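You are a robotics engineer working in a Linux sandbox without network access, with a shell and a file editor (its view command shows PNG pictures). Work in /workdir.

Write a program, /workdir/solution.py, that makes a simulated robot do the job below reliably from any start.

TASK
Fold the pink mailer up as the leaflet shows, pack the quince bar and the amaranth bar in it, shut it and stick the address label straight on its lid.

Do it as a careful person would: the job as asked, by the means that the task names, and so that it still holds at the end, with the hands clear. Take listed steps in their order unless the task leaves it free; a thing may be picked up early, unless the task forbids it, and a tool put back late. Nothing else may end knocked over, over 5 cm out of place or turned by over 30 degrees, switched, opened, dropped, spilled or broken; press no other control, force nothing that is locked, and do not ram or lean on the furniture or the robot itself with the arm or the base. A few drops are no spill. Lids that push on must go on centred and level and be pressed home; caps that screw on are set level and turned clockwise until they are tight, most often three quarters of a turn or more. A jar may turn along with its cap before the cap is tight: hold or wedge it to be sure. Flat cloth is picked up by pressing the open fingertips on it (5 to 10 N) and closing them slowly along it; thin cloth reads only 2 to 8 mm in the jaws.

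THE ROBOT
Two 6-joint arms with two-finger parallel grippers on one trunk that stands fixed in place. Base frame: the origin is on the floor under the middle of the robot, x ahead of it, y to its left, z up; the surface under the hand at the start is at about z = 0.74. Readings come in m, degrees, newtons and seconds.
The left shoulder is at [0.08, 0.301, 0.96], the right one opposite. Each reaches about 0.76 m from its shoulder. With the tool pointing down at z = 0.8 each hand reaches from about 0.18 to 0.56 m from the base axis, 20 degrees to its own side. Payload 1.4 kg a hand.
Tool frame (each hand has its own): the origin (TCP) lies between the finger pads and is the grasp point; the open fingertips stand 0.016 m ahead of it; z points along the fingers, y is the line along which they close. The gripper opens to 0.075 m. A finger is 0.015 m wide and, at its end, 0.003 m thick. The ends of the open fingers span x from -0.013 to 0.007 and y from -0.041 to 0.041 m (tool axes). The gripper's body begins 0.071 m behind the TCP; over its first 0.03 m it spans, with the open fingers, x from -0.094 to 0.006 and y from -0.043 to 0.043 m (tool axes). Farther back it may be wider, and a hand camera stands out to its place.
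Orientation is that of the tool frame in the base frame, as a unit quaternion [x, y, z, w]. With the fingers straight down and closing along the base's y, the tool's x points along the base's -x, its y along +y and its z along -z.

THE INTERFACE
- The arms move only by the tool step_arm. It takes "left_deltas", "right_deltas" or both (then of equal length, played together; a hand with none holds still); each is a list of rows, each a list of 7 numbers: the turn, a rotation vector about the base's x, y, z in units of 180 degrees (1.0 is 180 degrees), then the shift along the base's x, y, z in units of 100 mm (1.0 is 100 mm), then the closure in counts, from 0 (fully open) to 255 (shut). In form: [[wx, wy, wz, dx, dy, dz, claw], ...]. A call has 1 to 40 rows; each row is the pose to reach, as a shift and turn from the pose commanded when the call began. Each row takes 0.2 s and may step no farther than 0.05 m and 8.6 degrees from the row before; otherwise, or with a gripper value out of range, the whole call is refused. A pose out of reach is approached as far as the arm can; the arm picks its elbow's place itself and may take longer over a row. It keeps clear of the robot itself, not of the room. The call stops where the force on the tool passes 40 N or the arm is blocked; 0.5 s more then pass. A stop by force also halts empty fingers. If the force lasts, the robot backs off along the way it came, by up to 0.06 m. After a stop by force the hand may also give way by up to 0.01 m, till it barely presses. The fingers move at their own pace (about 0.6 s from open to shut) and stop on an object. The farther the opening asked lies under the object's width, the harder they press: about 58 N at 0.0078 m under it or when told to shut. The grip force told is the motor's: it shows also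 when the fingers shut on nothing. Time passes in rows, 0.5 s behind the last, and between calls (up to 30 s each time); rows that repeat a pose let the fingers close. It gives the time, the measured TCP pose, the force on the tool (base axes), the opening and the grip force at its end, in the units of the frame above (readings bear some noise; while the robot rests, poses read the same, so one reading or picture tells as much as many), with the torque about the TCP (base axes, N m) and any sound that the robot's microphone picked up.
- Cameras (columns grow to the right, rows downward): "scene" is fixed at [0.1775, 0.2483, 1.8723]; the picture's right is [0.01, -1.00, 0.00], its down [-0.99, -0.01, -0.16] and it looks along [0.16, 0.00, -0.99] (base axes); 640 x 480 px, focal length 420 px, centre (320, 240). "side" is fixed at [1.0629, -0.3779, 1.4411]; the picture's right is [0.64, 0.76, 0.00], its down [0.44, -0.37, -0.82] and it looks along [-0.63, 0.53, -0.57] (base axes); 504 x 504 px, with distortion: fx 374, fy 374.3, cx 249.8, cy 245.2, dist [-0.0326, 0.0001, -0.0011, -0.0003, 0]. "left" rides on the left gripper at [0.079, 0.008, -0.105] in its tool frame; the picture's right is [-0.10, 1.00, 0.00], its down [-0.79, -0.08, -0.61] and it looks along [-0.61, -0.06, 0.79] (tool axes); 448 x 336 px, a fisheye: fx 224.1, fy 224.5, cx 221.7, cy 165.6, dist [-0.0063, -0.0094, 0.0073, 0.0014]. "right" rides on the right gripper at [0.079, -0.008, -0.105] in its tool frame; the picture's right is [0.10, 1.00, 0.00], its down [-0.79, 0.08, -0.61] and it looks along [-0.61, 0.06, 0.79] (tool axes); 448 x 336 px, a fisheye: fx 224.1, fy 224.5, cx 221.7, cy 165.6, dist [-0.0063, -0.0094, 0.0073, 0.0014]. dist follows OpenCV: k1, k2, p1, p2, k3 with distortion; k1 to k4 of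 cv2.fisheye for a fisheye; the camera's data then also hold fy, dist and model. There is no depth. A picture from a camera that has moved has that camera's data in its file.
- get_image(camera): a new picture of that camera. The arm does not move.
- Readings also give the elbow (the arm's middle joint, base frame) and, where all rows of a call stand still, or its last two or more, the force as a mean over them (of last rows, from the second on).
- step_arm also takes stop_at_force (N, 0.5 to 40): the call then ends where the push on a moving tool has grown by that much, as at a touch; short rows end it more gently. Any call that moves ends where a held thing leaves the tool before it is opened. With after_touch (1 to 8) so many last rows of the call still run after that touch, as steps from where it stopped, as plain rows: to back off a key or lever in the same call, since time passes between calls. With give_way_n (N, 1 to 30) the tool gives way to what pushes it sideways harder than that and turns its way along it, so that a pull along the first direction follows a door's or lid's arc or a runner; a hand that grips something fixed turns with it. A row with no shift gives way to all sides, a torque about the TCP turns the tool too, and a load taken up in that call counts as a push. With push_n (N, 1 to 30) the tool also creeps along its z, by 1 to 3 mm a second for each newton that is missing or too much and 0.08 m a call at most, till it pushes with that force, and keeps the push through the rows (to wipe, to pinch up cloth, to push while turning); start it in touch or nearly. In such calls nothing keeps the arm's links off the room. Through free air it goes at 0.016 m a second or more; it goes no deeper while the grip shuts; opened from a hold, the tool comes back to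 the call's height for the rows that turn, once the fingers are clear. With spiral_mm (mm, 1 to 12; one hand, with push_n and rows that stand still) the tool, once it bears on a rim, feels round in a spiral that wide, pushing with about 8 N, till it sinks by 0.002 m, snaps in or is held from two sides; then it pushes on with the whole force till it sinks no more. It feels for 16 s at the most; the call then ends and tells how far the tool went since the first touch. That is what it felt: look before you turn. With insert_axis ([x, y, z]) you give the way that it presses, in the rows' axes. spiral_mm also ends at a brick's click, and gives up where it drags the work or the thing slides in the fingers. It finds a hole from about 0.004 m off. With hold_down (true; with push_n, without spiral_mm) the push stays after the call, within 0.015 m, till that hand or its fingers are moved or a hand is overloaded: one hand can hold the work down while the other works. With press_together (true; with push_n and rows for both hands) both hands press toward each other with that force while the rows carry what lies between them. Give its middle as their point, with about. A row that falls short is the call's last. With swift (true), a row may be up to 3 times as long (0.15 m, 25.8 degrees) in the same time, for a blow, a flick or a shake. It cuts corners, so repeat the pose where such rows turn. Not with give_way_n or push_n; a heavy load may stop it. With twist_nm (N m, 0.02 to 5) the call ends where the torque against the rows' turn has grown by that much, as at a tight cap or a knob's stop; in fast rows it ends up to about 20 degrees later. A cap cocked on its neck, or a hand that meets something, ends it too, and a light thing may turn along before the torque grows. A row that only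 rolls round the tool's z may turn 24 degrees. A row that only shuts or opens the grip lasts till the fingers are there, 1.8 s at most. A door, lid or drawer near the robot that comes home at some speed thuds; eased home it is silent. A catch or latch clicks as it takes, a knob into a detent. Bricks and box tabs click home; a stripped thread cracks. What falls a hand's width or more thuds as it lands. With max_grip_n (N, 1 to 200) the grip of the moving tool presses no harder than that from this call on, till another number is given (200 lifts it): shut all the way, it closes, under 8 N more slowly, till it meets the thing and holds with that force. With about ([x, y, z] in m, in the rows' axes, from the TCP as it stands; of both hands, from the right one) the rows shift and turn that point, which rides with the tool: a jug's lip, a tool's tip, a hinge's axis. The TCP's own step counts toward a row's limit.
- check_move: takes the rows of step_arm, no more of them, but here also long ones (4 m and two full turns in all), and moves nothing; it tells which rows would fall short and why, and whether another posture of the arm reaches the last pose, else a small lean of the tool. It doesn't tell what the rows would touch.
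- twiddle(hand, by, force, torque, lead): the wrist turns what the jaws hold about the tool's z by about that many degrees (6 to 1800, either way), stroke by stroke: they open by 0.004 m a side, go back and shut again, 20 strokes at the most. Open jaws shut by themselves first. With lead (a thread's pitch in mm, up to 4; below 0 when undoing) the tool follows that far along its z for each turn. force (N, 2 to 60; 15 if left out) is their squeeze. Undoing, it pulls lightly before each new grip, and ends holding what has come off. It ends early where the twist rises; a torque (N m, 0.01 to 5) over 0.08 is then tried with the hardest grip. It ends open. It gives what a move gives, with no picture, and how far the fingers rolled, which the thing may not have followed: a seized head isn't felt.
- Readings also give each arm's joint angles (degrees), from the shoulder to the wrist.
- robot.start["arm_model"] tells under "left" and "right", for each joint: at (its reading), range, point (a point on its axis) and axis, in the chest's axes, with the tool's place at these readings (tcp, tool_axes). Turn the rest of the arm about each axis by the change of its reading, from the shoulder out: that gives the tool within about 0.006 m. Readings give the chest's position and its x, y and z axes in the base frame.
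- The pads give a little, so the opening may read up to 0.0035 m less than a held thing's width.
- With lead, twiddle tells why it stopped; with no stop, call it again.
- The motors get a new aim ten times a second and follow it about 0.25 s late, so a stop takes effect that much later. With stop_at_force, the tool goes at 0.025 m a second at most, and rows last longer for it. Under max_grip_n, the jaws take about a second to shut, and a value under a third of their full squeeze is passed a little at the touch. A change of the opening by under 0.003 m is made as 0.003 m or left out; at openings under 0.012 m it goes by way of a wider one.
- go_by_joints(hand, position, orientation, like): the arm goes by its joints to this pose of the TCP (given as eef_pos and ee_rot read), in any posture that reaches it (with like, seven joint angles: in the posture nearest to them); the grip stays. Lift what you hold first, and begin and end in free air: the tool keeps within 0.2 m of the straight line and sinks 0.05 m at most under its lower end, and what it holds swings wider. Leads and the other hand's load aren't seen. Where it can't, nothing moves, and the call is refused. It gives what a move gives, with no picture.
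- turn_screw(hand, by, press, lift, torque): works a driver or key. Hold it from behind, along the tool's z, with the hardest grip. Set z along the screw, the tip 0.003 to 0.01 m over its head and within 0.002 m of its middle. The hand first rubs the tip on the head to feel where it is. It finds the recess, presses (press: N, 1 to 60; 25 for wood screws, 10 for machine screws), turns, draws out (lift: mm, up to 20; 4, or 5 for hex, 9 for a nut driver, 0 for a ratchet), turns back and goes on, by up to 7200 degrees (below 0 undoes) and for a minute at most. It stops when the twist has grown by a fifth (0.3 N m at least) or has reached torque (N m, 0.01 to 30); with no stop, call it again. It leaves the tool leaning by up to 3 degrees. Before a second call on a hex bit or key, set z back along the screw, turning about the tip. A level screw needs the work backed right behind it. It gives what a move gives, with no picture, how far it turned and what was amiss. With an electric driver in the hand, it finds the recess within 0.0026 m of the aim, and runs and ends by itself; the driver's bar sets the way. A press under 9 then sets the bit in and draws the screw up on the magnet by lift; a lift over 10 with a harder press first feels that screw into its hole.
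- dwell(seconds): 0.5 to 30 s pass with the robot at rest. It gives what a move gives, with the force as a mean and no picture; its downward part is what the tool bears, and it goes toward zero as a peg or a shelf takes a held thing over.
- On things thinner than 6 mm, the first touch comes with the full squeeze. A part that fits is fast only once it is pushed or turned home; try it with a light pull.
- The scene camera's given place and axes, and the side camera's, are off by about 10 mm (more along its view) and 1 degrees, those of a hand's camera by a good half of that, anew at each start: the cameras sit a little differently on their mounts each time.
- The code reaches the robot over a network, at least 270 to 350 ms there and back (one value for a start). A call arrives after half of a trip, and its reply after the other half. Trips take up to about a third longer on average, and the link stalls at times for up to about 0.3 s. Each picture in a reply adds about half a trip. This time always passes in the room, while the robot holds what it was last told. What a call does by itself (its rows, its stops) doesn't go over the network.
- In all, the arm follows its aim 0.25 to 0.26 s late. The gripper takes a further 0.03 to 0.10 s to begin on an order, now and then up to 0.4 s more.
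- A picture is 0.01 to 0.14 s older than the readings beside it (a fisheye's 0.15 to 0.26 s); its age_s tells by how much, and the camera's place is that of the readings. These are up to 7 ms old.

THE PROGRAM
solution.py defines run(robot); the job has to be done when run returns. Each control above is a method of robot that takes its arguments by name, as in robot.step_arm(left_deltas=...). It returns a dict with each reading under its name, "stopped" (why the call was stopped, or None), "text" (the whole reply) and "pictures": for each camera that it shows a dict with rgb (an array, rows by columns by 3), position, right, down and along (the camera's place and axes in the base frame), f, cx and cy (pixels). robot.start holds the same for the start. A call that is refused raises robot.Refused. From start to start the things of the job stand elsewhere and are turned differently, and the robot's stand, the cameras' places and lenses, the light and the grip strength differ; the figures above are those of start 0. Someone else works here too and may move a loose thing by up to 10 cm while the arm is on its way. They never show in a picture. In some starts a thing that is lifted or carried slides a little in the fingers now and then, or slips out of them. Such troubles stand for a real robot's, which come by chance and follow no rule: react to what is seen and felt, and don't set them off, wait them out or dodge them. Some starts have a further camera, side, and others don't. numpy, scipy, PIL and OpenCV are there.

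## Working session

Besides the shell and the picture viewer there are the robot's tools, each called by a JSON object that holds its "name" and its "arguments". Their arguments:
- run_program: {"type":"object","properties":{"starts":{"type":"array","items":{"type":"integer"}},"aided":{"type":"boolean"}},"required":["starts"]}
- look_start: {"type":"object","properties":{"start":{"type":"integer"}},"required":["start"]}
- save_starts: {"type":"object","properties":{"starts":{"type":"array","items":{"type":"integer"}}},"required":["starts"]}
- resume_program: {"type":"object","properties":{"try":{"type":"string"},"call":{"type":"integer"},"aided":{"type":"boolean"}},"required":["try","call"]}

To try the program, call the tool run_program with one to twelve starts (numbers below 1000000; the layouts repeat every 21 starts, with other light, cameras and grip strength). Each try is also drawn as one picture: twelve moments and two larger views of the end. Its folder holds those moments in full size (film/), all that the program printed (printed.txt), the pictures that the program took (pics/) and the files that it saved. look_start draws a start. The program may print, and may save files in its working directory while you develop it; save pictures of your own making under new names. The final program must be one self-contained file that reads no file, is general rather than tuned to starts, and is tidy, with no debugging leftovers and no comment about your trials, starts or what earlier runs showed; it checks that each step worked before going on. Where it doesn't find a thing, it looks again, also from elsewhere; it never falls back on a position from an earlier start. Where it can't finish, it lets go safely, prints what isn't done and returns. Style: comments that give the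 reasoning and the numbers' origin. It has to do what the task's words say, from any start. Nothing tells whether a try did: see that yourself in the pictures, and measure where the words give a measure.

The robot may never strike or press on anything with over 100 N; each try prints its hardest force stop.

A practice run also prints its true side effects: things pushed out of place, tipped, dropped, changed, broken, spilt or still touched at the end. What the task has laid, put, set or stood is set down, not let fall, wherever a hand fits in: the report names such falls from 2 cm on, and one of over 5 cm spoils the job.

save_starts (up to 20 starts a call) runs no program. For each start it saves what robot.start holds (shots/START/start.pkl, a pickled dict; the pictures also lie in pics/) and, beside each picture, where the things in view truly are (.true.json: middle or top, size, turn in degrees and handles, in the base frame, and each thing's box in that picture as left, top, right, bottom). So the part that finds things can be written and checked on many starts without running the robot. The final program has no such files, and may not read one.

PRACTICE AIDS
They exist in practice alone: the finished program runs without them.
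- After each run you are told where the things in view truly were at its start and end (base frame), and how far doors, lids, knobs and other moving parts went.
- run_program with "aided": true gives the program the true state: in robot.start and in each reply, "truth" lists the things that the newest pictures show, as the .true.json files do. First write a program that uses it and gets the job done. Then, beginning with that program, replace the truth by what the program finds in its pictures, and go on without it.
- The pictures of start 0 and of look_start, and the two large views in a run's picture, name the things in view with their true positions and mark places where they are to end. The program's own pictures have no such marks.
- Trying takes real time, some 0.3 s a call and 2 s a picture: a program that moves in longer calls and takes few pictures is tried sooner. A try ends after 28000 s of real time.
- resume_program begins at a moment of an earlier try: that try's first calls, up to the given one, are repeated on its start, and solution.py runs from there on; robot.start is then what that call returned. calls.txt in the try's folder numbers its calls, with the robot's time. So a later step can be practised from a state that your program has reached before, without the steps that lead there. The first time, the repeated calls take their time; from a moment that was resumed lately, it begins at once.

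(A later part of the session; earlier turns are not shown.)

```bash
cd /workdir; cat steps.py
```

```text
from lib import *
from shape import *
PARK={"left":(np.array([0.24,0.52,0.95]),tool(50,5)),"right":(np.array([0.24,-0.52,0.95]),tool(-50,5))}
def heading(h,p): return np.degrees(np.arctan2(p[1]-0.3*SIDE[h],p[0]-0.06))
def natural(h,p,least=0,need=12):
    """most upright tool pose that reaches p"""
    for t in range(least,50,3):
        R=tool(heading(h,p),t); q=ik(h,p-R@TIP,R)
        if q is not None and min((q-LIM[:,0]).min(),(LIM[:,1]-q).min())>need and q[2]<150: return R,t
    return None,99
def low(R,opening=0):
    """how far the fingertip point must stand over a surface for the lowest corner to touch it"""
    return -min((R@(np.array([x,y,0.016])-TIP))[2] for x in (-.005,.007) for y in (-.003-opening/2,.003+opening/2))
def park(b,*hands,up=0.06):
    hands=hands or HANDS
    if up: b.mv(**{h:[(b.goal[h][0]+Z*up,)] for h in hands},v=0.15)
    b.mv(**{h:swing(b,h,*PARK[h]) for h in hands},v=0.24,w=42)
def swing(b,h,p,R,claw=None):
    p0,R0=b.goal[h]; q0,q1=ik(h,p0-R0@TIP,R0),ik(h,p-R@TIP,R); out=[]
    n=int(max(np.linalg.norm(p-p0)/.035,np.linalg.norm(rv(R@R0.T))/6.5))+1
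    for t in np.linspace(0,1,n+1)[1:]:
        _,_,c,M=chain(h,q0+(q1-q0)*t); c=c+M@TIP; c[2]=max(c[2],p0[2]+(p[2]-p0[2])*t); out.append((c,M,claw))
    return out
NOOKS=[(( 131.8, 53),( 1, 1)),(( 131.8,-53),( 1,-1)),((-131.8,-53),(-1,-1)),((-131.8, 53),(-1, 1)),((73,213),(1,.75)),((-73,213),(-1,.75))]
PAIRS=[(0,2),(1,3)]
def nook(pose,i,gap):
    p=(np.array(NOOKS[i][0])+gap*np.array(NOOKS[i][1]))/1000
    return np.array([pose[0],pose[1],TABLE])+rot(Z,pose[2])@[*p,0]
def blank_path(st,goal):
    hub=lambda yaw:(rot(Z,yaw)@[0,.045,0])[:2]
    c0=np.array([st['x'],st['y']])+hub(st['yaw']); c1=np.array(goal[:2])+hub(goal[2]); turn=(goal[2]-st['yaw']+180)%360-180
    P=[(c,st['yaw']) for c in np.linspace(c0,c1,int(np.linalg.norm(c1-c0)/.01)+2)]+[(c1,st['yaw']+a) for a in np.linspace(0,turn,int(abs(turn)/4)+2)]
    return [(*(c-hub(a)),a) for c,a in P]
def cage_stroke(b,goal,edge=0.26):
    path=blank_path(b.st,goal); best=None
    for pair in PAIRS:
        for i,j in (pair,pair[::-1]):
            n=0; cost=0; off=[False,False]
            for k,pose in enumerate(path):
                l,r=nook(pose,i,7),nook(pose,j,7); d=l-r
                if abs(np.degrees(np.arctan2(d[0],d[1])))>72: break
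                t=max(natural('left',l)[1],natural('right',r)[1])
                if t>25 or min(l[0],r[0])<0.24: break
                now=[p[0]<edge+0.015 for p in (l,r)]
                if any(o and not w for o,w in zip(off,now)): break
                off=now; n=k+1; cost=max(cost,t)
            if n and (best is None or n-cost/100>best[0]): best=(n-cost/100,n,i,j)
    _,n,i,j=best; path=path[:n]; idx={'left':i,'right':j}; print('stroke',best,np.round(path[-1],3))
    def wp(h,pose,gap,z):
        p=nook(pose,idx[h],gap); R=tool(heading(h,p),tilt[h]); return (p+Z*(z/1000+low(R)),R,255)
    tilt={h:max(natural(h,nook(q,idx[h],18))[1] for q in path) for h in HANDS}
    b.mv(**{h:[wp(h,path[0],18,100),wp(h,path[0],18,8)] for h in HANDS},v=0.15)
    b.mv(**{h:[wp(h,path[0],18,-3)] for h in HANDS},v=0.01); b.say('down')
    b.mv(**{h:[wp(h,q,2,-3) for q in path] for h in HANDS},v=0.06); b.say('moved')
    b.mv(**{h:[wp(h,path[-1],20,-1),wp(h,path[-1],20,15)] for h in HANDS},v=0.04)
    park(b); b.st.update(zip(('x','y','yaw'),path[-1])); relook(b,reaches=(20,20,12,8,5,3,3))
def hold(b,h,p,R,depth=6):
    b.mv(**{h:swing(b,h,p+Z*0.1,R,255)+[(p+Z*(0.008+low(R)),)]},v=0.2,w=42)
    b.mv(**{h:[(p+Z*(low(R)-depth/1000),)]},v=0.012)
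def resync(b,poses):
    for h,(p,R) in poses.items():
        b.goal[h]=(np.array(p),R); b.cmd[h]=b.C.read(h,(p-R@TIP,R))
def arc(hinge,n,r,A,off=(0,0)):
    """box points (mm) on an arc about a hinge point; n: horizontal direction of the flat panel"""
    return [np.array([*hinge,0.])+np.array([*n,0])*(r*sc(a)[0]+off[0])+Z*(r*sc(a)[1]+off[1]) for a in A]
def W(b,pts): return [(b.B(*p),) for p in pts]
def claw_of(mm): return int(round(255*(1-mm/75)))
def pad(R,opening):
    """from the middle of the fingertips to the lower finger's end, on its pad side"""
    return -np.sign(R[2,1])*R[:,1]*opening/2000
def edge_lift(b,h,hinge,n,L,R,opening=0,top=45,pre=14,probe=False):
    z0=low(R,opening/1000)*1000+pad(R,opening)[2]*1000; o=pad(R,opening); half=0 if opening else 3
    W=lambda pts:[(b.B(*p)-o,) for p in pts]; p=lambda d,z:b.B(*(np.array([*hinge,0.])+np.array([*n,0])*d+Z*z))-o
    b.mv(**{h:swing(b,h,p(L+15,60),R,claw_of(opening))+[(p(L+15,z0+7),)]},v=0.2,w=42)
    b.mv(**{h:[(p(L+15,z0-3),)]},v=0.01)
    b.mv(**{h:[(p(L+half-pre,z0-3),)]},v=0.03); b.say('edge',[h])
    b.mv(**{h:W(arc(hinge,n,L-pre,(1,3,6,10,15),(half,z0)))},v=0.02); b.say('arc',[h])
    if probe: b.mv(**{h:W(arc(hinge,n,L+15,[10],(half,z0)))},v=0.05); return
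    b.mv(**{h:W(arc(hinge,n,L-pre,range(20,top+1,5),(half,z0)))},v=0.04); b.say('arc',[h])
    b.mv(**{h:W(arc(hinge,n,L+12,[top,top-15],(half,z0)))},v=0.05); b.say('off',[h])
def angle(b,name):
    m=[t['now'] for t in b.last.get('truth') or [] if t['name']=='pink mailer '+name]
    return m[0] if m else None
def hold(b,h,p,R,N=20):
    b.mv(**{h:swing(b,h,p+Z*0.1,R,255)+[(p+Z*(0.008+low(R)),)]},v=0.2,w=42)
    b.mv(**{h:[(p+Z*(low(R)-.001),),(None,None,None,-Z*N)]},v=0.012)
def probe(b,h,hinge,n,L,R,opening,N,name,A=(4,8,12),down=5,pic=None):
    z0=low(R,opening/1000)*1000+pad(R,opening)[2]*1000; o=pad(R,opening); half=0 if opening else 3
    p=lambda d,z:b.B(*(np.array([*hinge,0.])+np.array([*n,0])*d+Z*z))-o; u=-b.V(*n,0)
    b.mv(**{h:[(p(L+12,18),R,claw_of(opening),O),(p(L+12,z0+4),)]},v=0.08)
    b.mv(**{h:[(p(L+12,z0),),(None,None,None,-Z*down)]},v=0.012)
    b.mv(**{h:[(p(L+half,z0),None,None,-Z*down+u*3),(None,None,None,-Z*down+u*N)]},v=0.03); out=[]
    rd=lambda:f"{(b.inB(b.tip(h)[0]+o)[:2]-hinge)@n-L:.1f},{b.inB(b.tip(h)[0]+o)[2]-z0:.1f} F{(b.force(h)@box_pose(b.st)[1])[:2]@n:.0f},{b.force(h)[2]:.0f}"
    out.append(rd())
    for a in A:
        c,s=sc(a); b.mv(**{h:[(p(L*c+half,z0+L*s),None,None,N*(u*c-Z*s))]},v=0.02); out.append(rd()+f" a={angle(b,name)}")
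    b.mv(**{h:[(None,None,None,O),(p(L+12,max(18,L*s)),)]},v=0.08)
    return ' | '.join(out)
def strut(b,h,hinge,n,L,R,opening,N,A,down=7,v=0.03,back=0.6,wait=0):
    g=[k for k in HANDS if k!=h][0]; F0=b.F[g].copy()
    z0=low(R,opening/1000)*1000+pad(R,opening)[2]*1000; o=pad(R,opening); half=0 if opening else 3
    p=lambda d,z:b.B(*(np.array([*hinge,0.])+np.array([*n,0])*d+Z*z))-o; u=-b.V(*n,0)
    b.mv(**{h:swing(b,h,p(L+14,50),R,claw_of(opening))+[(p(L+14,z0+6),)]},v=0.2)
    b.mv(**{h:[(p(L+14,z0),),(None,None,None,-Z*down)]},v=0.012)
    b.mv(**{h:[(p(L+half,z0),None,None,-Z*down+u*3),(None,None,None,-Z*down+u*N),(None,None,None,-Z*2+u*N),(None,)],g:[(None,None,None,F0-u*N*back)]},v=0.03); b.say('edge')
    for part in A:
        b.mv(**{h:[(p(L*sc(a)[0]+half,z0+L*sc(a)[1]),None,None,N*(u*sc(a)[0]-Z*sc(a)[1])) for a in part]},v=v); b.say('arc')
    if wait: b.last=b.r.dwell(seconds=wait); b.say('wait',[h])
    b.mv(**{h:[(None,None,None,O),(b.goal[h][0]-u*0.035,)],g:[(None,None,None,F0)]},v=0.08); b.say('off')
def unhold(b,h,up=0.05): b.mv(**{h:[(None,None,None,O),(b.goal[h][0]+Z*up,)]},v=0.08)

def face(H,n,r,a,off=4.5):
    """box point (mm) just off the underside of a panel at angle a; H: hinge point, n: flat direction"""
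    c,s=sc(a); return np.array([*H,1.5])+np.array([*n,0])*(r*c+off*s)+Z*(r*s-off*c)
def normal(b,n,a): c,s=sc(a); return b.V(*(-np.array(n)*s),c)
def sweep(b,H,n,r,A,N=4,R=None): return [(b.B(*face(H,n,r,a)),R,None,normal(b,n,a)*N) for a in A]
def felt(b,h,H,n):
    q=b.inB(b.tip(h)[0]); d=(q[:2]-H)@n; z=q[2]-1.5
    return np.degrees(np.arctan2(z,d)+np.arcsin(4.5/np.hypot(d,z)))
def span(a,b,step=8): return np.linspace(a,b,int(abs(b-a)/step)+2)
def overfold(b,h,H,n,r,top,dwell=7):
    for aim,N in ((150,8),(152,12),(152,16)):
        b.mv(**{h:sweep(b,H,n,r,[aim],N)},v=0.04)
        if felt(b,h,H,n)>151: break
    b.last=b.r.dwell(seconds=dwell); b.say(f'over {felt(b,h,H,n):.0f}')
def on(st,name,x,y,off=4.5):
    """world point just off a panel's outer face at blank coordinates x,y (mm), and the way that folds it"""
    R,t=panel_poses(st)[name]; return R@np.array([x,y,-off])/1000+t,R[:,2]
def mir(s,a,t,c): return (a,t,c) if s>0 else (180-a,t,180-c)
def carry(b,h,goal,x=-35,cam=180):
    """pinch the front wall from above and set the box down at goal"""
    p=b.B(x,-51.5,42); R=b.RB(0,10,cam); up=-R[:,2]
    b.mv(**{h:swing(b,h,p+up*0.07+Z*0.02,R,claw_of(44))},v=0.2); b.mv(**{h:[(p+up*0.04,),(p,),(None,None,255),(None,)]},v=0.08); b.say('pinch',[h]); print(b.last[h+'_width'])
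    rel=compose(inverse(box_pose(b.st)),(p,R)); now=np.array([b.st[k] for k in ('x','y','yaw')]); d=np.array(goal)-now; d[2]=(d[2]+180)%360-180
    P=[compose(box_pose(dict(zip(('x','y','yaw'),now+d*t))),rel) for t in np.linspace(0,1,9)]
    b.mv(**{h:[(p+Z*0.006,R) for p,R in P]+[P[-1]]},v=0.08,w=30); b.say('carried',[h])
    b.st.update(zip(('x','y','yaw'),now+d)); p,R=P[-1]
    b.mv(**{h:[(None,None,claw_of(44)),(None,),(p-R[:,2]*0.08,)]},v=0.08)
def upright(b,s,lam): return rot(b.V(0,s,0),lam)@b.RB(90,20,270)
def brace(b,s,**other):
    g=HANDS[s<0]
    b.mv(**{g:swing(b,g,b.B(-55*s,-45,130),upright(b,-s,10),255)+[(b.B(-38*s,-14,14),)]},**other,v=0.2)
    b.mv(**{g:[(b.B(-36*s,-12,3),),(None,None,None,-Z*14)]},v=0.03); b.say('held')
def unbrace(b,s): b.mv(**{HANDS[s<0]:[(None,None,None,O),(b.B(-55*s,-45,130),)]},v=0.15)
def ears(b,s):
    h=HANDS[s>0]; B=lambda x,y,z:b.B(s*x,y,z); att=lambda *a:b.RB(*mir(s,*a)); S='R' if s>0 else 'L'
    brace(b,s,**{h:swing(b,h,B(170,-92,100),att(180,48,270),255)})
    for name,sg in (('fear'+S,-1),('bear'+S,1)):
        def wp(a,off=4.5,N=3):
            wall='front' if sg<0 else 'back'; p,n=on({**b.st,name:a,wall:b.st[wall]+(63-b.st[wall])*np.clip(a/40-2.5,0,1)},name,s*121,sg*72,off); az_=180-30*np.clip(a/110,0,1)
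            return (p,att(az_,48,az_+90),None,n*N)
        p,R,_,_=wp(0,30)
        b.mv(**{h:([(B(190,-20,60),),(B(180,92,60),R)] if sg>0 else [])+[(p-R[:,2]*0.04,R),(p,)]},v=0.15)
        b.mv(**{h:[wp(a) for a in span(0,147+7*sg,12)]},v=0.08); b.say(name)
        b.last=b.r.dwell(seconds=5)
        p,R,_,_=wp(60,10)
        b.mv(**{h:[wp(a,N=0) for a in span(147+7*sg,80,15)]+[(p,),(p-R[:,2]*0.05,)]},v=0.1); b.say('off',[h]); b.st.update({name:88,'front' if sg<0 else 'back':68})
def walls(b):
    B=b.B
    hold(b,'left',B(25,75,3),b.RB(-75,25,180),17); b.say('hold')
    strut(b,'right',(30,51.5),(0,-1),167,b.RB(90,6,180),60,10,[(1,*range(4,53,4))],v=.12,down=9,wait=2)
    b.mv(right=[(B(30,-160,70),),(B(30,-160,18),b.RB(86,45,180),255),(B(30,-88,18),)],v=0.1); b.say('prop')
    unhold(b,'left',0.08)
    b.mv(left=[(B(45,12,85),b.RB(-70,25,180))]); b.mv(left=[(B(45,12,3),),(None,None,None,-Z*16)],v=0.04); b.say('base')
    F=((30,-51.5),(0,-1)); K=((0,51.5),(0,1))
    b.mv(right=sweep(b,*F,50,span(25,48)),v=0.08); b.say('front')
    b.mv(right=sweep(b,*F,50,span(48,20),0)+[(B(30,-140,20),),(B(30,-140,70),),(B(-40,-85,70),b.RB(80,47,170)),(B(-40,-36,14),)],v=0.12)
    b.mv(right=[(B(-40,-32,5),),(None,None,None,-Z*17)],v=0.03); b.say('held')
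    b.mv(left=[(None,None,None,O),(B(30,50,110),),(B(10,150,160),),(B(0,320,140),b.RB(-55,62,205)),(B(0,300,45),b.RB(-68,66,195))],v=0.2)
    b.st.update(front=22,back=18); relook(b,('x','y','yaw','front','back'),'V')
    b.mv(left=[(B(0,250,45),)]+[p for a,r in ((20,205),(28,195),(40,160),(52,135),(58,95),(64,52)) for p in sweep(b,*K,r,[a],200/r)],v=0.1); b.say('spiral')
    b.mv(left=sweep(b,*K,52,span(68,85))+sweep(b,*K,52,[92],R=b.RB(-76,55,192))+sweep(b,*K,52,[100],R=b.RB(-85,42,190))+sweep(b,*K,52,span(108,135)),v=0.08); b.say('back')
    overfold(b,'left',*K,52,138)
    b.mv(left=sweep(b,*K,52,span(135,100),0)+sweep(b,*K,52,[80],0,R=b.RB(-76,55,192))+[(B(10,130,45),),(B(10,160,80),)],v=0.1); b.say('off')
    b.st.update(back=78); unhold(b,'right',0.06); RH=b.RB(-40,6,180)
    b.mv(right=[(B(40,-150,70),b.RB(88,48,170)),(B(40,-150,14),)],left=[(B(-40,170,180),b.RB(-50,40,170)),(B(-60,110,255),b.RB(-35,30,160)),(B(-40,10,255),),(B(-25,0,130),RH),(B(-25,22,14),)],v=0.15)
    b.mv(left=[(B(-25,24,3),),(None,None,None,-Z*16)],v=0.03); b.say('held')
    F=((35,-51.5),(0,-1))
    b.mv(right=[(B(35,-100,14),)]+sweep(b,*F,48,span(25,133)),v=0.08); b.say('front')
    overfold(b,'right',*F,48,135)
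    b.mv(right=sweep(b,*F,48,span(133,70),0)+[(B(35,-110,50),),(B(35,-130,90),)],v=0.1)
    unhold(b,'left',0.1); b.st.update(front=80); b.mv(left=[(B(-40,0,170),b.RB(-35,15,170)),(B(-50,0,255),b.RB(-35,30,160)),(B(-80,140,255),)],v=0.15); park(b,up=0)
def square(b,s):
    h=HANDS[s>0]; B=lambda x,y,z:b.B(s*x,y,z); att=lambda *a:b.RB(*mir(s,*a))
    K=((s*78,51.5),(0,1)); F=((s*80,-57),(0,-1))
    b.mv(**{h:[(B(190,40,50),att(180,62,270)),(B(170,92,40),),(B(78,92,36),)]},v=0.15)
    b.mv(**{h:sweep(b,*K,40,[70,80,94],3)},v=0.05); b.say('back')
    b.mv(**{h:sweep(b,*K,40,[70],0)+[(B(78,92,36),),(B(170,92,40),),(B(190,-20,60),),(B(150,-80,60),att(176,48,268)),(B(80,-85,38),)]},v=0.15)
    b.mv(**{h:sweep(b,*F,40,[70,80,94],3)},v=0.05); b.say('front')
    b.mv(**{h:sweep(b,*F,40,[70],0)+[(B(80,-85,38),),(B(170,-75,70),)]},v=0.15); b.say('off'); b.st.update(front=86,back=86)
def side(b,s):
    h=HANDS[s>0]; B=lambda x,y,z:b.B(s*x,y,z); att=lambda *a:b.RB(*mir(s,*a)); y=-18
    strut(b,h,(s*88.3,-25),(s,0),139.5,att(180,6,270),60,10,[(1,*range(4,41,4))],v=.12,down=8)
    R=upright(b,s,55); z0=low(R)*1000+2
    b.mv(**{h:[(B(250,y,70),),(B(250,y,22),R,255),(B(245,y,z0+6),)]},v=0.12)
    z=z0-(b.tip(h)[0]-b.goal[h][0])[2]*1000
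    b.mv(**{h:[(B(238,y,z),),(B(218,y,z),),(B(201,y,22),upright(b,s,48))]},v=0.04); b.say('under')
    b.mv(**{h:sweep(b,(s*88.3,y),(s,0),113,span(20,88),2)},v=0.1); b.say('up')
    def wp(beta,r,lam,w,N=4):
        c,n=sc(beta); lead=np.array([86-r*c+3*n,y,69+r*n+3*c]); mid=lead+(w/2)*np.array([sc(lam)[0],0,-sc(lam)[1]])
        return (B(*mid),upright(b,s,lam),claw_of(w),b.V(-s*n,0,-c)*N)
    for part in ([(80,45,45,0),(70,45,40,22),(60,45,35,40),(40,44,40,60),(20,42,45,68)],[(0,42,32,58),(-15,42,24,52),(-30,42,15,46)],[(-45,42,8,38),(-58,44,0,32)]):
        b.mv(**{h:[wp(*q) for q in part]},v=0.05); b.say('roll')
    seat(b,s)
def seat(b,s):
    h=HANDS[s>0]; B=lambda x,y,z:b.B(s*x,y,z); y=-16; b.heard=''
    for grip in (12,16,20):
        b.mv(**{h:[(B(77,y,30),upright(b,s,0),claw_of(34),O),(B(77,y,16),)]},v=0.05); tri(b,'low',s)
        b.mv(**{h:[(B(84,y,17),None,255),(None,),(None,)]},v=0.03); tri(b,'hard',s)
        if b.last[h+'_width']<0.006: raise SystemExit
        if b.last[h+'_width']>0.012: continue
        b.mv(**{h:[(None,None,claw_of(22)),(None,),(B(83,y,28),)]},v=0.03); tri(b,'open',s)
        b.mv(**{h:[(B(84,y,28),None,255),(None,),(None,),(None,)]},max_grip_n=grip); tri(b,'soft',s)
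        b.mv(**{h:[(B(84,y,20),None,None,-Z*12),(None,)]},v=0.008); b.say('drag'); tri(b,grip,s); print(b.force(h))
        b.mv(**{h:[(B(84,y,22),None,claw_of(26),O)]},v=0.05,max_grip_n=200); tri(b,'open',s)
        b.mv(**{h:[(B(85,y,90),)]},v=0.1)
        if 'click' in b.heard: return
        b.mv(**{h:[(B(75,y,95),upright(b,s,55),255),(B(65,y,76),)]},v=0.1)
        b.mv(**{h:[(B(64,y,66),None,None,-Z*14)]},v=0.02); b.say('press'); tri(b,'press',s)
        b.mv(**{h:[(B(65,y,70),None,None,O),(B(75,y,100),)]},v=0.05); b.say('off'); tri(b,'off',s)
        if 'click' in b.heard: return
        b.mv(**{h:[(B(80,y,95),upright(b,s,0),claw_of(50)),(B(76,y,50),)]},v=0.1)
    raise SystemExit
def shut(st,S): st.update({'outer'+S:90,'top'+S:90,'inner'+S:90,'fear'+S:90,'bear'+S:90,'front':89,'back':89})
def clear(b,**kw):
    b.mv(**{h:[(b.B(s*abs(b.inB(b.goal[h][0])[0]),-45,130),None,None,O),(b.B(s*210,-55,150),)] for h,s in zip(HANDS,(-1,1))},v=0.15); park(b,up=0)
def slide(b,h,goal):
    """carry the box by the wall that hand h has pinched"""
    p,R=b.goal[h]; rel=compose(inverse(box_pose(b.st)),(p,R)); now=np.array([b.st[k] for k in ('x','y','yaw')]); d=np.array(goal)-now; d[2]=(d[2]+180)%360-180
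    P=[compose(box_pose(dict(zip(('x','y','yaw'),now+d*t))),rel) for t in np.linspace(0,1,9)]
    b.mv(**{h:[(p+Z*0.004,R,None,O) for p,R in P]+[P[-1]]},v=0.08,w=30); b.st.update(zip(('x','y','yaw'),now+d)); b.say('carried',[h])
def pack(b,c,yaw,floor,thick):
    h='left'; a=min((yaw,yaw+180),key=lambda a:abs((a-heading(h,c)+180)%360-180)); R=lean(a,12,a+180); p=np.array([c[0],c[1],TABLE+0.006])
    b.mv(left=swing(b,h,p+Z*0.1,R,0)+[(p+Z*0.03,)],v=0.2); b.mv(left=[(p,)],v=0.05)
    b.mv(left=[(None,None,255)]+[(None,)]*3,max_grip_n=18); print('grip',b.last['left_width'],b.last['left_gripper_force'])
    RB=b.RB(0,12,180); q=b.B(0,-3,floor+6); way=[(b.B(-150,110,195),RB),(b.B(-140,-25,195),),(b.B(-40,-15,110),),(b.B(0,-6,90),),(q+Z*0.02,)]
    b.mv(left=[(p+Z*0.1,)]+way,v=0.15); b.say('over')
    b.mv(left=[(q,)],v=0.02); b.say('down'); print(b.force(h))
    b.mv(left=[(None,None,claw_of(54)),(None,)]+way[::-1],v=0.15,max_grip_n=200); b.say('out')
    print([(t['name'],b.inB(np.array(t['centre'])).round(),t['yaw'],t['tilt']) for t in b.last.get('truth') or [] if 'bar' in t['name']])
def tri(b,tag,s=1):
    print('  ',tag,[angle(b,HANDS[s>0]+' '+k) for k in ('outer wall','wall top','inner wall')],angle(b,'front wall'),angle(b,'back wall'),b.last[HANDS[s>0]+'_width'],b.last[HANDS[s>0]+'_gripper_force'])
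def clamp(b,s,**other):
    """pinch side wall s from above"""
    h=HANDS[s>0]; R=b.RB(90,30,270); p=b.B(s*85,-26,52)
    b.mv(**{h:swing(b,h,b.B(s*100,-50,130),R,claw_of(40))+[(p-R[:,2]*0.04,)]},**other,v=0.2)
    b.mv(**{h:[(p,),(None,None,255),(None,None,None,-Z*5)]},v=0.08); b.say('clamp'); print(b.last[h+'_width'])
def unclamp(b,s):
    h=HANDS[s>0]; p,R=b.goal[h]
    b.mv(**{h:[(None,None,None,O),(None,None,claw_of(40)),(None,),(p-R[:,2]*0.04,),(b.B(s*100,-50,130),)]},v=0.12)
def wing(b,s):
    h=HANDS[s>0]; B=lambda x,y,z:b.B(s*x,y,z); R=b.RB(*mir(s,180,60,0))
    def wp(a,rear=56,r=42,z=120):
        c,n=sc(a); x,y=77+r*c+2*n,53-r*n+3*c+1.5; w=max(rear-y,0)
        return (B(x,y+w/2,z),R,claw_of(w))
    b.mv(**{h:swing(b,h,B(185,20,135),R,255)+[(B(175,72,125),),(B(119,72,120),)]},v=0.15)
    for part in (span(0,60,10),span(70,110,10),span(118,150,8)):
        b.mv(**{h:[wp(a) for a in part]},v=0.04); b.say('wing',[h])
    b.last=b.r.dwell(seconds=7); print(b.last[h+'_width'])
    b.mv(**{h:[wp(a) for a in span(150,70,12)]+[(B(185,20,135),)]},v=0.08); b.say('off',[h]); b.st['wing'+'LR'[s>0]]=88
def lidpt(lam,r,tau=None,off=4.5):
    """(y,z) just off the outside of the lid (or, with tau, of the tuck), and the inward normal"""
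    d=lambda a:np.array([-sc(a)[1],sc(a)[0]]); o=np.array([52.,69.5]); a=lam
    if tau is not None: o=o+99.5*d(lam); a=lam+tau
    return o+r*d(a)-off*d(a+90),d(a+90)
def lid(b):
    B=b.B; RP=b.RB(0,50,270); X0=28
    def P(lam,r,N=1):
        p,n=lidpt(lam,r,off=6); return (B(X0,*p),RP,255,b.V(0,*n)*N)
    def T(lam,tau,N,r=52,off=4.5):
        p,n=lidpt(lam,r,tau,off); R=rot(b.V(1,0,0),np.interp(lam+tau,(60,150),(10,35)))@b.RB(0,30,180)
        return (B(X0,*p),R,255,b.V(0,*n)*N)
    RH=rot(b.V(0,1,0),32)@b.RB(90,25,270)
    b.mv(left=swing(b,'left',B(-150,90,170),RP,255)+[(B(X0,85,160),)],right=[(B(115,-20,100),RH,255),(B(100,0,80),),(B(83.5,0,80),)],v=0.15)
    b.mv(right=[(B(83,0,73),),(None,None,None,-Z*17)],v=0.02); b.say('rim'); print(b.force('right'))
    for part in (span(0,40,8),span(48,76,8)):
        b.mv(left=[P(a,80-a/4,2) for a in part],v=0.06); b.say('lid')
    b.mv(left=[P(a,70,0) for a in span(76,25,12)]+[(B(0,20,190),),T(42,0,0,off=40),T(42,0,0,off=12)],v=0.12); b.say('free')
    b.mv(left=[T(*q) for q in [(42,0,0),(60,3,1),(75,8,1),(86,16,1.5),(87,35,2),(85,52,3)]],v=0.04); b.say('tuck',['left'])
    def E(y,z,lean,N): return (B(X0,y,z),rot(b.V(1,0,0),lean)@b.RB(0,30,180),255,b.V(0,N,0))
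    for part in ([(-92,34,25,2),(-92,19,22,2)],[(-90,41,20,3),(-80,64,20,3)],[(-64,78,22,4),(-44,81,25,5)],[(-26,79,30,6)]):
        b.mv(left=[E(*q) for q in part],v=0.04); b.say('edge',['left'])
    b.last=b.r.dwell(seconds=6)
    def V(p,q,N=0):
        d=q-p; w=np.linalg.norm(d); return (B(X0,*(p+q)/2),rot(b.V(1,0,0),np.degrees(np.arctan2(d[1],d[0])))@b.RB(0,30,180),claw_of(w),b.V(0,N,0))
    def VV(lam,tau,N,up=0,r=40): return V(lidpt(lam,r,tau,1.5+up)[0],lidpt(lam,99.5-r,None,1.5+up)[0],N)
    b.mv(left=[E(-60,82,30,0),E(-95,85,30,0),E(-90,135,25,0),E(-45,175,10,0),VV(42,80,0,16,26),VV(42,80,0,4,38)],v=0.06); b.say('rest',['left'])
    for part in ([(44,96,2)],[(47,116,3)],[(62,114,2)]):
        b.mv(left=[VV(*q) for q in part],v=0.03); b.say('vee',['left'])
    pass
    b.mv(left=[V(np.array([-62,77.]),lidpt(64,60,None,1.5)[0]),V(np.array([-72,62.]),lidpt(80,60,None,1.5)[0])],v=0.03); b.say('down')
    b.mv(left=[(b.goal['left'][0]+Z*0.07,)],v=0.05); b.say('off')
    b.mv(left=[(B(0,-28,135),b.RB(0,15,180),255)],right=[(None,None,None,O),(B(130,0,115),)],v=0.1)
    for z in (95,80,72):
        b.mv(left=[(B(0,-30,z),)],v=0.03); b.say('press'); print(b.force('left'))
    b.mv(left=[(None,None,None,-Z*14),(None,)]); b.say('press')
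    b.mv(left=[(B(0,-30,130),None,None,O)]); b.say('off'); b.st.update(lid=90,tuck=90)
```

```bash
cd /workdir; cat kin.py cam.py model.py calib.py shape.py tmp/low.py
```

```text
import numpy as np
from scipy.spatial.transform import Rotation as Rot
SIDE={'left':1.0,'right':-1.0}
def unit(v):
    v=np.asarray(v,float); return v/np.linalg.norm(v)
def rot(axis,deg):
    return Rot.from_rotvec(unit(axis)*np.radians(deg)).as_matrix()
X,Y,Z=np.eye(3)
def frame(z,x):
    z=unit(z); x=np.asarray(x,float); x=unit(x-z*(x@z))
    return np.column_stack([x,np.cross(z,x),z])
def ik(hand,p,R):
    """returns (yaw, shoulder, elbow, pitch, wristyaw, roll) deg in own convention, margin"""
    base=np.array([0.06,0.3*SIDE[hand],0.96])
    W=p-0.1663*R[:,2]-0.044*R[:,0]-base
    a=np.arctan2(W[1],W[0]); e=np.array([np.cos(a),np.sin(a),0]); n=np.cross(Z,e)
    z=R[:,2]
    q5=np.arcsin(np.clip(z@n,-1,1))
    ph=np.arctan2(-z[2],z@e)     # pitch below horizontal
    if ph<-np.pi/2: ph+=2*np.pi
    d=np.cos(ph)*e-np.sin(ph)*Z
    P=W-0.074*d-0.02*e
    r,h=P@e,P[2]
    L1,L2=0.264,np.hypot(0.245,0.06)
    D=np.hypot(r,h)
    c=(L1**2+L2**2-D*D)/(2*L1*L2)
    if abs(c)>1: return None
    inner=np.arccos(c)
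    b=np.arccos((L1**2+D*D-L2**2)/(2*L1*D))
    q2=np.pi/2-(np.arctan2(h,r)+b)
    f=q2-np.pi/2+(np.pi-inner)+np.arctan2(0.06,0.245)  # forearm axis pitch
    q3=f-q2+np.pi/2
    q4=ph-f
    x0=np.cross(n,d)
    y0=np.cross(z,x0)
    q6=np.arctan2(R[:,0]@y0,R[:,0]@x0)
    return np.degrees([a,q2,q3,q4,q5,q6])
def chain(hand,q):
    """joint axes, points on them, and the tool's pose for angles q (deg, as ik gives)"""
    p=np.array([0.06,0.3*SIDE[hand],0.96]); R=np.eye(3); A=[];P=[]
    for off,ax,a in (((0,0,0),Z,q[0]),((.02,0,0),Y,q[1]),((0,0,.264),Y,q[2]-90),((.245,0,.06),Y,q[3]),((.074,0,0),Z,q[4]),((0,0,0),X,q[5])):
        p=p+R@off; A.append(R@ax); P.append(p); R=R@rot(ax,a)
    return np.array(A),np.array(P),p+R@[.1663,0,-.044],R@np.column_stack([-Z,Y,X])
LIM=np.array([[-140,140],[-88,118],[2,175],[-88,88],[-88,88],[-118,118]])
def margin(hand,p,R):
    q=ik(hand,np.asarray(p,float),R)
    if q is None: return -99
    return min((q-LIM[:,0]).min(),(LIM[:,1]-q).min())
if __name__=='__main__':
    import pickle
    for i in (0,5):
        d=pickle.load(open(f'shots/{i}/start.pkl','rb'))
        for h in SIDE:
            print(d[h+'_joint angles'],ik(h,np.array(d[h+'_eef_pos']),Rot.from_quat(d[h+'_ee_rot']).as_matrix()).round(1))
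    # reach map left hand, tool down, tilt outward t
    for t in (0,20,40):
      print('tilt',t)
      for x in np.arange(0.7,0.14,-0.05):
        row=[]
        for y in np.arange(0.5,-0.31,-0.05):
            e=unit([x-0.06,y-0.3,0]); z=-Z*np.cos(np.radians(t))+e*np.sin(np.radians(t))
            row.append('%4d'%margin('left',[x,y,0.76],frame(z,-e)))
        print('%.2f'%x,''.join(row))
      print('    ',''.join('%4d'%round(y*100) for y in np.arange(0.5,-0.31,-0.05)))
import numpy as np, cv2
def cam_pose(p):
    R=np.column_stack([p['right'],p['down'],p['along']]); u,_,vt=np.linalg.svd(R)
    return np.array(p['position'],float),u@vt
def project(p,P,pose=None):
    t,R=pose or cam_pose(p); q=(np.asarray(P)-t)@R
    fx=p['f'];fy=p.get('fy',fx)
    if p.get('model')=='fisheye':
        r=np.hypot(q[...,0],q[...,1])+1e-12; th=np.arctan2(r,q[...,2]); k=p['dist'];t2=np.minimum(th,1.4)**2
        s=th*(1+t2*(k[0]+t2*(k[1]+t2*(k[2]+t2*k[3]))))/r
        return np.stack([fx*q[...,0]*s+p['cx'],fy*q[...,1]*s+p['cy']],-1)
    x=q[...,0]/q[...,2];y=q[...,1]/q[...,2]
    if 'dist' in p:
        k1,k2,p1,p2,k3=p['dist'];r2=x*x+y*y;s=1+r2*(k1+r2*(k2+r2*k3))
        x,y=x*s+2*p1*x*y+p2*(r2+2*x*x),y*s+p1*(r2+2*y*y)+2*p2*x*y
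    return np.stack([fx*x+p['cx'],fy*y+p['cy']],-1)
def rectify(p,o,ex,ey,xr,yr,res,pose=None):
    xs=np.arange(xr[0],xr[1],res);ys=np.arange(yr[1],yr[0],-res)
    P=o+xs[None,:,None]*ex+ys[:,None,None]*ey
    uv=project(p,P,pose).astype(np.float32)
    return cv2.remap(p['rgb'],uv[...,0],uv[...,1],cv2.INTER_CUBIC)
import numpy as np, cv2
from kin import *
from cam import *
TABLE=0.74; CARD=0.003
def _mirror(pts): return [(-x,y) for x,y in pts]
def _sym(pts): return pts+_mirror(pts)[::-1]
EAR=[(85,54),(128,54.5),(131.8,58),(131.8,101.5),(106,115.5),(85,117)]
WING=[(77,120.5),(88,121.5),(98,125),(115,138),(127,151),(136,162),(136,190),(77,211.5)]
# name: parent, hinge point (mm), hinge axis, outline (mm)
PANELS={'base':(None,(0,51.5),-X,_sym([(88.3,-51.5),(88.3,51.5)])),
 'front':('base',(0,-51.5),-X,_sym([(0,-107.7),(5.5,-109.2),(9.5,-113.2),(11,-118.7),(85,-118.7),(85,-51.5)])[:-1]),
 'back':('base',(0,51.5),X,_sym([(85,51.5),(85,119.4)])),
 'lid':('back',(0,119.4),X,_sym([(77,119.4),(77,218.9)])),
 'tuck':('lid',(0,218.9),X,_sym([(73,218.9),(73,260),(70.3,270),(63,277.3),(53,280)]))}
for _n,_s in (('L',-1),('R',1)):
    _m=lambda pts:[(_s*x,y) for x,y in pts]
    PANELS['outer'+_n]=('base',(_s*88.3,0),-_s*Y,_m([(88.3,-53),(156.4,-53),(156.4,53),(88.3,53)]))
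    PANELS['top'+_n]=('outer'+_n,(_s*156.4,0),-_s*Y,_m([(156.4,-48),(163,-48),(163,48),(156.4,48)]))
    PANELS['inner'+_n]=('top'+_n,(_s*163,0),-_s*Y,_m([(163,-48),(228.2,-46),(228.2,46),(163,48)]))
    PANELS['fear'+_n]=('front',(_s*85,0),-_s*Y,_m([(x,-y) for x,y in EAR]))
    PANELS['bear'+_n]=('back',(_s*85,0),-_s*Y,_m(EAR))
    PANELS['wing'+_n]=('lid',(_s*77,0),-_s*Y,_m(WING))
def _samples(poly,step=6):
    poly=np.array(poly,float)
    if np.sum(poly[:,0]*np.roll(poly[:,1],-1)-poly[:,1]*np.roll(poly[:,0],-1))<0: poly=poly[::-1]
    P,T=[],[]
    for a,b in zip(poly,np.roll(poly,-1,0)):
        L=np.linalg.norm(b-a); n=max(1,int(round(L/step)))
        for k in range(n): P.append(a+(b-a)*(k+.5)/n); T.append((b-a)/L)
    return np.c_[np.array(P)/1000,np.zeros(len(P))],np.c_[T,np.zeros(len(T))]
SAMPLES={k:_samples(v[3]) for k,v in PANELS.items()}
def panel_poses(st):
    out={}
    for k,(par,h,ax,_) in PANELS.items():
        R,t=out[par] if par else (rot(Z,st['yaw']),np.array([st['x'],st['y'],TABLE+CARD/2+st.get('z',0)]))
        a=st.get(k,0); h=np.array([*h,0])/1000
        r=rot(ax,a) if a else np.eye(3)
        out[k]=(R@r,t+R@(h-r@h))
    return out
def draw_mask(pic,pose,st,sc=2):
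    h,w=pic['rgb'].shape[:2]; m=np.zeros((h*sc,w*sc),np.uint8)
    for k,(R,t) in panel_poses(st).items():
        for dz in (-CARD/2,CARD/2):
            poly=np.array(PANELS[k][3],float)/1000
            d=np.concatenate([np.linspace(a,b,max(1,int(np.linalg.norm(b-a)/.012)),endpoint=False) for a,b in zip(poly,np.roll(poly,-1,0))])
            uv=project(pic,np.c_[d,np.full(len(d),dz)]@R.T+t,pose)
            cv2.fillPoly(m,[np.round((np.clip(uv,-2000,2000)*sc+(sc-1)/2)*8).astype(np.int32)],1,shift=3)
    return m
def classify(pic):
    if 'pink' not in pic:
        f=cv2.GaussianBlur(pic['rgb'].astype(np.float32),(0,0),0.7); s=f.sum(2)+30
        r,g,b=f[...,0],f[...,1],f[...,2]
        pic['f32']=f
        pic['pink']=((r-g)/s>0.045)&((b-g)/s>-0.025)&(s>190)
        pic['open']=(((g-r)/s>0.03)&((g-b)/s>0.015))|(((r-g)/s>0.1)&((b-g)/s<-0.03))
    return pic
def silhouette(pic,pose,st):
    """model points on the outline as seen: panel names, local points, image normals"""
    m=draw_mask(pic,pose,st); h,w=pic['rgb'].shape[:2]; names,loc,nor,uvs=[],[],[],[]
    for k,(R,t) in panel_poses(st).items():
        P,T=SAMPLES[k]
        pr=lambda Q:project(pic,Q@R.T+t,pose)
        u=pr(P); tn=pr(P+T*1e-3)-u; tn/=np.linalg.norm(tn,axis=1,keepdims=True)+1e-9
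        n=np.c_[tn[:,1],-tn[:,0]]
        n*=np.sign(((pr(P+np.cross(T,Z)*1e-3)-u)*n).sum(1))[:,None]
        P=P+np.sign(((pr(P+Z*1e-3)-u)*n).sum(1))[:,None]*Z*CARD/2
        u=pr(P); ok=(u[:,0]>3)&(u[:,0]<w-4)&(u[:,1]>3)&(u[:,1]<h-4)
        for d in (1.5,4):
            o=np.round((u+n*d)*2+.5).astype(int)
            ok&=m[np.clip(o[:,1],0,2*h-1),np.clip(o[:,0],0,2*w-1)]==0
        names+=[k]*ok.sum(); loc.append(P[ok]); nor.append(n[ok]); uvs.append(u[ok])
    return np.array(names),np.concatenate(loc),np.concatenate(nor),np.concatenate(uvs)
def find_edges(pic,u,n,reach):
    """signed distance along n to nearest pink->open change; nan where none"""
    classify(pic)
    if len(u)==0: return np.zeros(0)
    ts=np.arange(-reach-5,reach+5.01,0.5); q=(u[:,None]+ts[None,:,None]*n[:,None]).astype(np.float32)
    get=lambda im,i=cv2.INTER_NEAREST:cv2.remap(im,q[...,0],q[...,1],i)
    pk=get(pic['pink'].astype(np.uint8))>0; op=get(pic['open'].astype(np.uint8))>0; col=get(pic['f32'],cv2.INTER_LINEAR)
    i=np.arange(10,len(ts)-10)
    c=pk[:,i]&~pk[:,i+1]&pk[:,i-4]&(op[:,i+4]|op[:,i+6])&~pk[:,i+5]
    cost=np.where(c,np.abs(ts[i]),1e9); j=i[cost.argmin(1)]; found=cost.min(1)<1e8
    w=col[np.arange(len(u))[:,None],j[:,None]+np.arange(-6,7)]
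    a,b=w[:,0],w[:,-1]; d=a-b
    al=np.clip(((w-b[:,None])*d[:,None]).sum(2)/((d*d).sum(1)[:,None]+1e-6),0,1)
    return np.where(found,ts[j]-3+0.5*(al.sum(1)-0.5),np.nan)
def world_points(st,names,loc):
    P=np.empty_like(loc)
    for k,(R,t) in panel_poses(st).items():
        i=names==k
        if i.any(): P[i]=loc[i]@R.T+t
    return P
def overlay(pic,pose,st,sc=2):
    im=cv2.resize(pic['rgb'][...,::-1],None,fx=sc,fy=sc,interpolation=cv2.INTER_CUBIC)
    for k,(R,t) in panel_poses(st).items():
        for u in project(pic,SAMPLES[k][0]@R.T+t,pose):
            cv2.circle(im,tuple(np.round(np.clip(u,-999,2000)*sc+(sc-1)/2).astype(int).tolist()),1,(255,255,0),-1)
    return im
def fingertips(pics,guess):
    """pixel of each open finger's end, from pictures of one hand camera"""
    g=np.max([p['rgb'].max(2) for p in pics],0).astype(np.float32); out=[]
    for u0,v0 in guess:
        x0,y0=int(u0)-22,int(v0)-22; s=4
        w=cv2.resize(g[y0:y0+60,x0:x0+45],None,fx=s,fy=s,interpolation=cv2.INTER_LINEAR)
        lo,hi=np.percentile(w,4),np.median(w[:30*s])
        n,lab,stt,_=cv2.connectedComponentsWithStats((w<(lo+hi)/2).astype(np.uint8))
        k=1+np.argmax(stt[1:,4]); top=stt[k,1]; xs=np.nonzero(lab[top+2*s]==k)[0]
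        out.append([x0+(xs.mean()+.5)/s-.5,y0+top/s-.5])
    return np.array(out)
import numpy as np
from model import *
TIPS=np.array([[0.007,-0.039,0.016],[0.007,0.039,0.016]])
def moved(pose,v): return pose[0]+v[:3]/1000, Rot.from_rotvec(np.radians(v[3:6])).as_matrix()@pose[1]
def apart(a,b): return np.r_[(a[0]-b[0])*1000,np.degrees(Rot.from_matrix(a[1]@b[1].T).as_rotvec())]
def compose(a,b): return a[0]+a[1]@b[0],a[1]@b[1]
def inverse(a): return -a[1].T@a[0],a[1].T
def box_pose(st): return np.array([st['x'],st['y'],TABLE]),rot(Z,st['yaw'])
def weight_torques(A,P,R):
    m=[(1.47,(P[1]+P[2])/2,1),(0.98,(P[2]+P[3])/2,2),(0.47,(P[3]+P[4])/2,3),(0.4,P[4]+0.02*R[:,2],4),(0.7,P[4]+0.085*R[:,2],5)]
    return np.array([sum(A[j]@np.cross(c-P[j],-9.81*w*Z) for w,c,k in m if k>=j) for j in range(6)])
def error_basis(hand,pose):
    q=ik(hand,*pose)
    if q is None: return None
    A,P,p,R=chain(hand,q); J=np.vstack([np.cross(A,p-P).T*17.453,A.T])
    return np.hstack([J,(J*weight_torques(A,P,R))[:,1:5]])
ARM0=np.r_[np.zeros(6),0,0.3,0.2,0.2,np.zeros(6)]
ARMSD=np.r_[1,1.5,2,2,2,2.5,0.05,0.08,0.3,0.3,5,5,5,.6,.6,.6]
def gauss_newton(f,x,scale,rounds=4,eps=1e-3):
    """robust least squares; residuals beyond scale count less and less"""
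    x=np.array(x,float)
    for _ in range(rounds):
        r=f(x); J=np.column_stack([(f(x+eps*e)-r)/eps for e in np.eye(len(x))]); dx=np.zeros(len(x))
        for k in range(4):
            w=1/np.sqrt(1+((r+J@dx)/scale)**2); H=J.T@(J*w[:,None]); dx=-np.linalg.solve(H,J.T@(w*r))
        x=x+dx
    return x,r+J@dx,H
def fit_camera(pic,pose0,st,reaches=(25,25,18,12,8,5,3,3)):
    v=np.zeros(6); sd=np.array([15,15,15,4,4,4.])
    for reach in reaches:
        nm,loc,n,u=silhouette(pic,moved(pose0,v),st); d=find_edges(pic,u,n,reach); ok=~np.isnan(d)
        if ok.sum()<20: return None
        P=world_points(st,nm,loc)[ok]; tg=u[ok]+n[ok]*d[ok,None]
        f=lambda v:np.r_[((project(pic,P,moved(pose0,v))-tg)*n[ok]).sum(1),v/sd*reach/6]
        v,r,H=gauss_newton(f,v,reach/6,2)
    return moved(pose0,v),np.linalg.inv(H),np.median(abs(r[:-6])),ok.sum()
class Calib:
    def __init__(s):
        s.arm={h:ARM0.copy() for h in SIDE}; s.scene=np.zeros(6); s.views=[]; s.tips={}; s.basis={}
    def true(s,h,pose):
        B=error_basis(h,pose)
        if B is None: B=s.basis[h]
        s.basis[h]=B
        return moved(pose,B@s.arm[h][:10])
    def read(s,h,pose):
        r=pose
        for _ in range(2): r=moved(r,apart(pose,s.true(h,r)))
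        return r
    def camera(s,cam,pic,tool=None):
        if cam=='scene': return moved(cam_pose(pic),s.scene)
        return compose(s.true(cam,tool),moved(compose(inverse(tool),cam_pose(pic)),s.arm[cam][10:]))
    def add(s,cam,pic,tool,st,**kw):
        r=fit_camera(pic,s.camera(cam,pic,tool),st,**kw)
        if r is None: return None
        pose,C,res,n=r
        C=C*0.8**2+np.diag([.5,.5,.5,.1,.1,.1])**2*(cam!='scene')
        s.views.append(dict(cam=cam,pic=pic,rel=compose(inverse(box_pose(st)),pose),W=np.linalg.cholesky(np.linalg.inv(C)).T,tool=tool,
            B=None if tool is None else error_basis(cam,tool),mount=cam_pose(pic) if tool is None else compose(inverse(tool),cam_pose(pic))))
        return res,n
    def solve(s,st):
        for h in SIDE:
            v=[w for w in s.views if w['cam']==h]
            if len(v)>=3: s.tips[h]=(v[0],fingertips([w['pic'] for w in v],project(v[0]['pic'],TIPS,v[0]['mount'])))
        def f(x):
            arm={'left':x[9:25],'right':x[25:41]}; B=box_pose(dict(x=x[0]/1000,y=x[1]/1000,yaw=x[2])); r=[]
            for w in s.views:
                if w['cam']=='scene': c=moved(w['mount'],x[3:9])
                else: a=arm[w['cam']]; c=compose(moved(w['tool'],w['B']@a[:10]),moved(w['mount'],a[10:]))
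                r.append(w['W']@apart(c,compose(B,w['rel'])))
            for h,(w,u) in s.tips.items(): r.append((project(w['pic'],TIPS,moved(w['mount'],arm[h][10:]))-u).ravel()/1.0)
            return np.concatenate(r+[x[3:9]/[12,12,18,1,1,1],(x[9:25]-ARM0)/ARMSD,(x[25:]-ARM0)/ARMSD])
        x=np.r_[st['x']*1000,st['y']*1000,st['yaw'],s.scene,s.arm['left'],s.arm['right']]
        x,o,_=gauss_newton(f,x,2.5,3)
        s.scene=x[3:9]; s.arm={'left':x[9:25],'right':x[25:41]}; st.update(x=x[0]/1000,y=x[1]/1000,yaw=x[2])
        return o
import numpy as np
from kin import *
def _grid(xr,yr,zr,step):
    ax=[np.linspace(a,b,max(2,int(np.ceil((b-a)/step))+1)) for a,b in (xr,yr,zr)]
    g=np.stack(np.meshgrid(*ax,indexing='ij'),-1); inner=np.zeros(g.shape[:3],bool); inner[1:-1,1:-1,1:-1]=True
    return g[~inner]
def _tube(a,b,r,step):
    a,b=np.array(a,float),np.array(b,float); L=np.linalg.norm(b-a); F=frame(b-a,[.3,.5,.81])
    t=np.linspace(0,2*np.pi,int(2*np.pi*r/step)+1)[:-1]; ring=np.c_[np.cos(t),np.sin(t),0*t]*r@F.T
    return np.concatenate([ring+a+(b-a)*k for k in np.linspace(0,1,int(L/step)+2)])
def _finger(step):
    P=[]
    for d in np.linspace(0,87,int(87/step)+1):
        for x in np.linspace(-5-0.8*d,7,int((12+.8*d)/step)+2): P+=[(x,0,16-d),(x,3+.25*d,16-d)]
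    return np.array(P)/1000
STEP=6
FINGER=_finger(STEP)
BODY=np.concatenate([_grid((-94,6),(-43,43),(-101,-71),STEP*1.5),_grid((-85,-3),(-47,47),(-122,-101),STEP*1.5),_tube((-44,0,-101),(-44,0,-200),35,STEP*1.5),_grid((62,104),(-26,26),(-135,-95),STEP*1.5),_grid((0,62),(-12,12),(-135,-105),STEP*1.5)])/1000
def hand_points(p,R,opening):
    f=FINGER+[0,opening/2,0]
    return np.concatenate([f,f*[1,-1,1],BODY])@R.T+p
def arm_points(hand,p,R):
    q=ik(hand,p,R); A,P,_,_=chain(hand,q)
    return np.concatenate([_tube(P[3],P[4],.038,.012),_tube(P[3]-A[3]*.04,P[3]+A[3]*.04,.036,.012),_tube(P[2],P[3],.04,.015),P[4]+_grid((-.031,.031),(-.031,.031),(0,.102),.012)@frame(A[4],A[3]).T,_tube(P[3],P[3]-A[3]*.065,.036,.012)])
from scipy.spatial import cKDTree
from model import PANELS,panel_poses,TABLE,CARD
import cv2
def _field(poly):
    poly=np.array(poly,float); o=poly.min(0)-100; size=(poly.max(0)-o+100).astype(int)
    m=np.ones(size[::-1],np.uint8); cv2.fillPoly(m,[np.round(poly-o).astype(np.int32)],0)
    return o,cv2.distanceTransform(m,cv2.DIST_L2,5)
FIELDS={k:_field(v[3]) for k,v in PANELS.items()}
def panel_gaps(P,st):
    """mm from the nearest of the points to each panel"""
    out={}
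    for k,(R,t) in panel_poses(st).items():
        q=(P-t)@R*1000; o,D=FIELDS[k]; i=np.clip(np.round(q[:,:2]-o).astype(int),0,np.array(D.shape[::-1])-1)
        out[k]=np.hypot(D[i[:,1],i[:,0]],q[:,2]).min()-1.5
    return out
def gap(A,B): return cKDTree(A).query(B)[0].min()*1000
import pickle,json,glob,numpy as np,cv2,sys
P,T=pickle.load(open('/workdir/tmp/low.pkl','rb'))
im=np.full((420,1100,3),255,np.uint8); uv=lambda p:np.c_[(.6-p[:,1])*1000,(.6-p[:,0])*1000].astype(int)
for zmax,col in ((.84,(210,210,210)),(.825,(200,160,120)),(.765,(0,0,200))):
    u=uv(P[P[:,2]<zmax]); u=u[(u>=0).all(1)&(u[:,0]<1100)&(u[:,1]<420)]; im[u[:,1],u[:,0]]=col
for i in range(21):
    d=json.load(open(f'/workdir/shots/{i}/pics/000_scene.true.json')); d=d if isinstance(d,list) else d.get('things',d)
    L=[t for t in d if t['name']=='address label']
    if not L: continue
    c=np.array(L[0]['centre'][:2]); a=np.radians(L[0]['yaw']+90); e=np.array([np.cos(a),np.sin(a)]); n=np.array([-e[1],e[0]])
    for poly in ([c+e*x+n*y for x,y in ((-.04,-.028),(.04,-.028),(.04,.028),(-.04,.028))],[c+e*(x+.044)+n*y for x,y in ((-.06,-.06),(.06,-.06),(.06,.06),(-.06,.06))]):
        cv2.polylines(im,[uv(np.array(poly))],True,(0,120,0),1)
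    q=P[P[:,2]<.825]; x=(q[:,:2]-c)@e; y=(q[:,:2]-c)@n
    dd=np.minimum(np.hypot(np.maximum(abs(x)-.04,0),np.maximum(abs(y)-.028,0)),np.hypot(np.maximum(abs(x-.044)-.06,0),np.maximum(abs(y)-.06,0)))
    if dd.min()<.02: print(i,c,round(dd.min()*1000),sorted({f'{int(k)}{T[int(k)]}' for k in q[dd<.015,3]}))
cv2.imwrite('/workdir/tmp/a.png',im)
```

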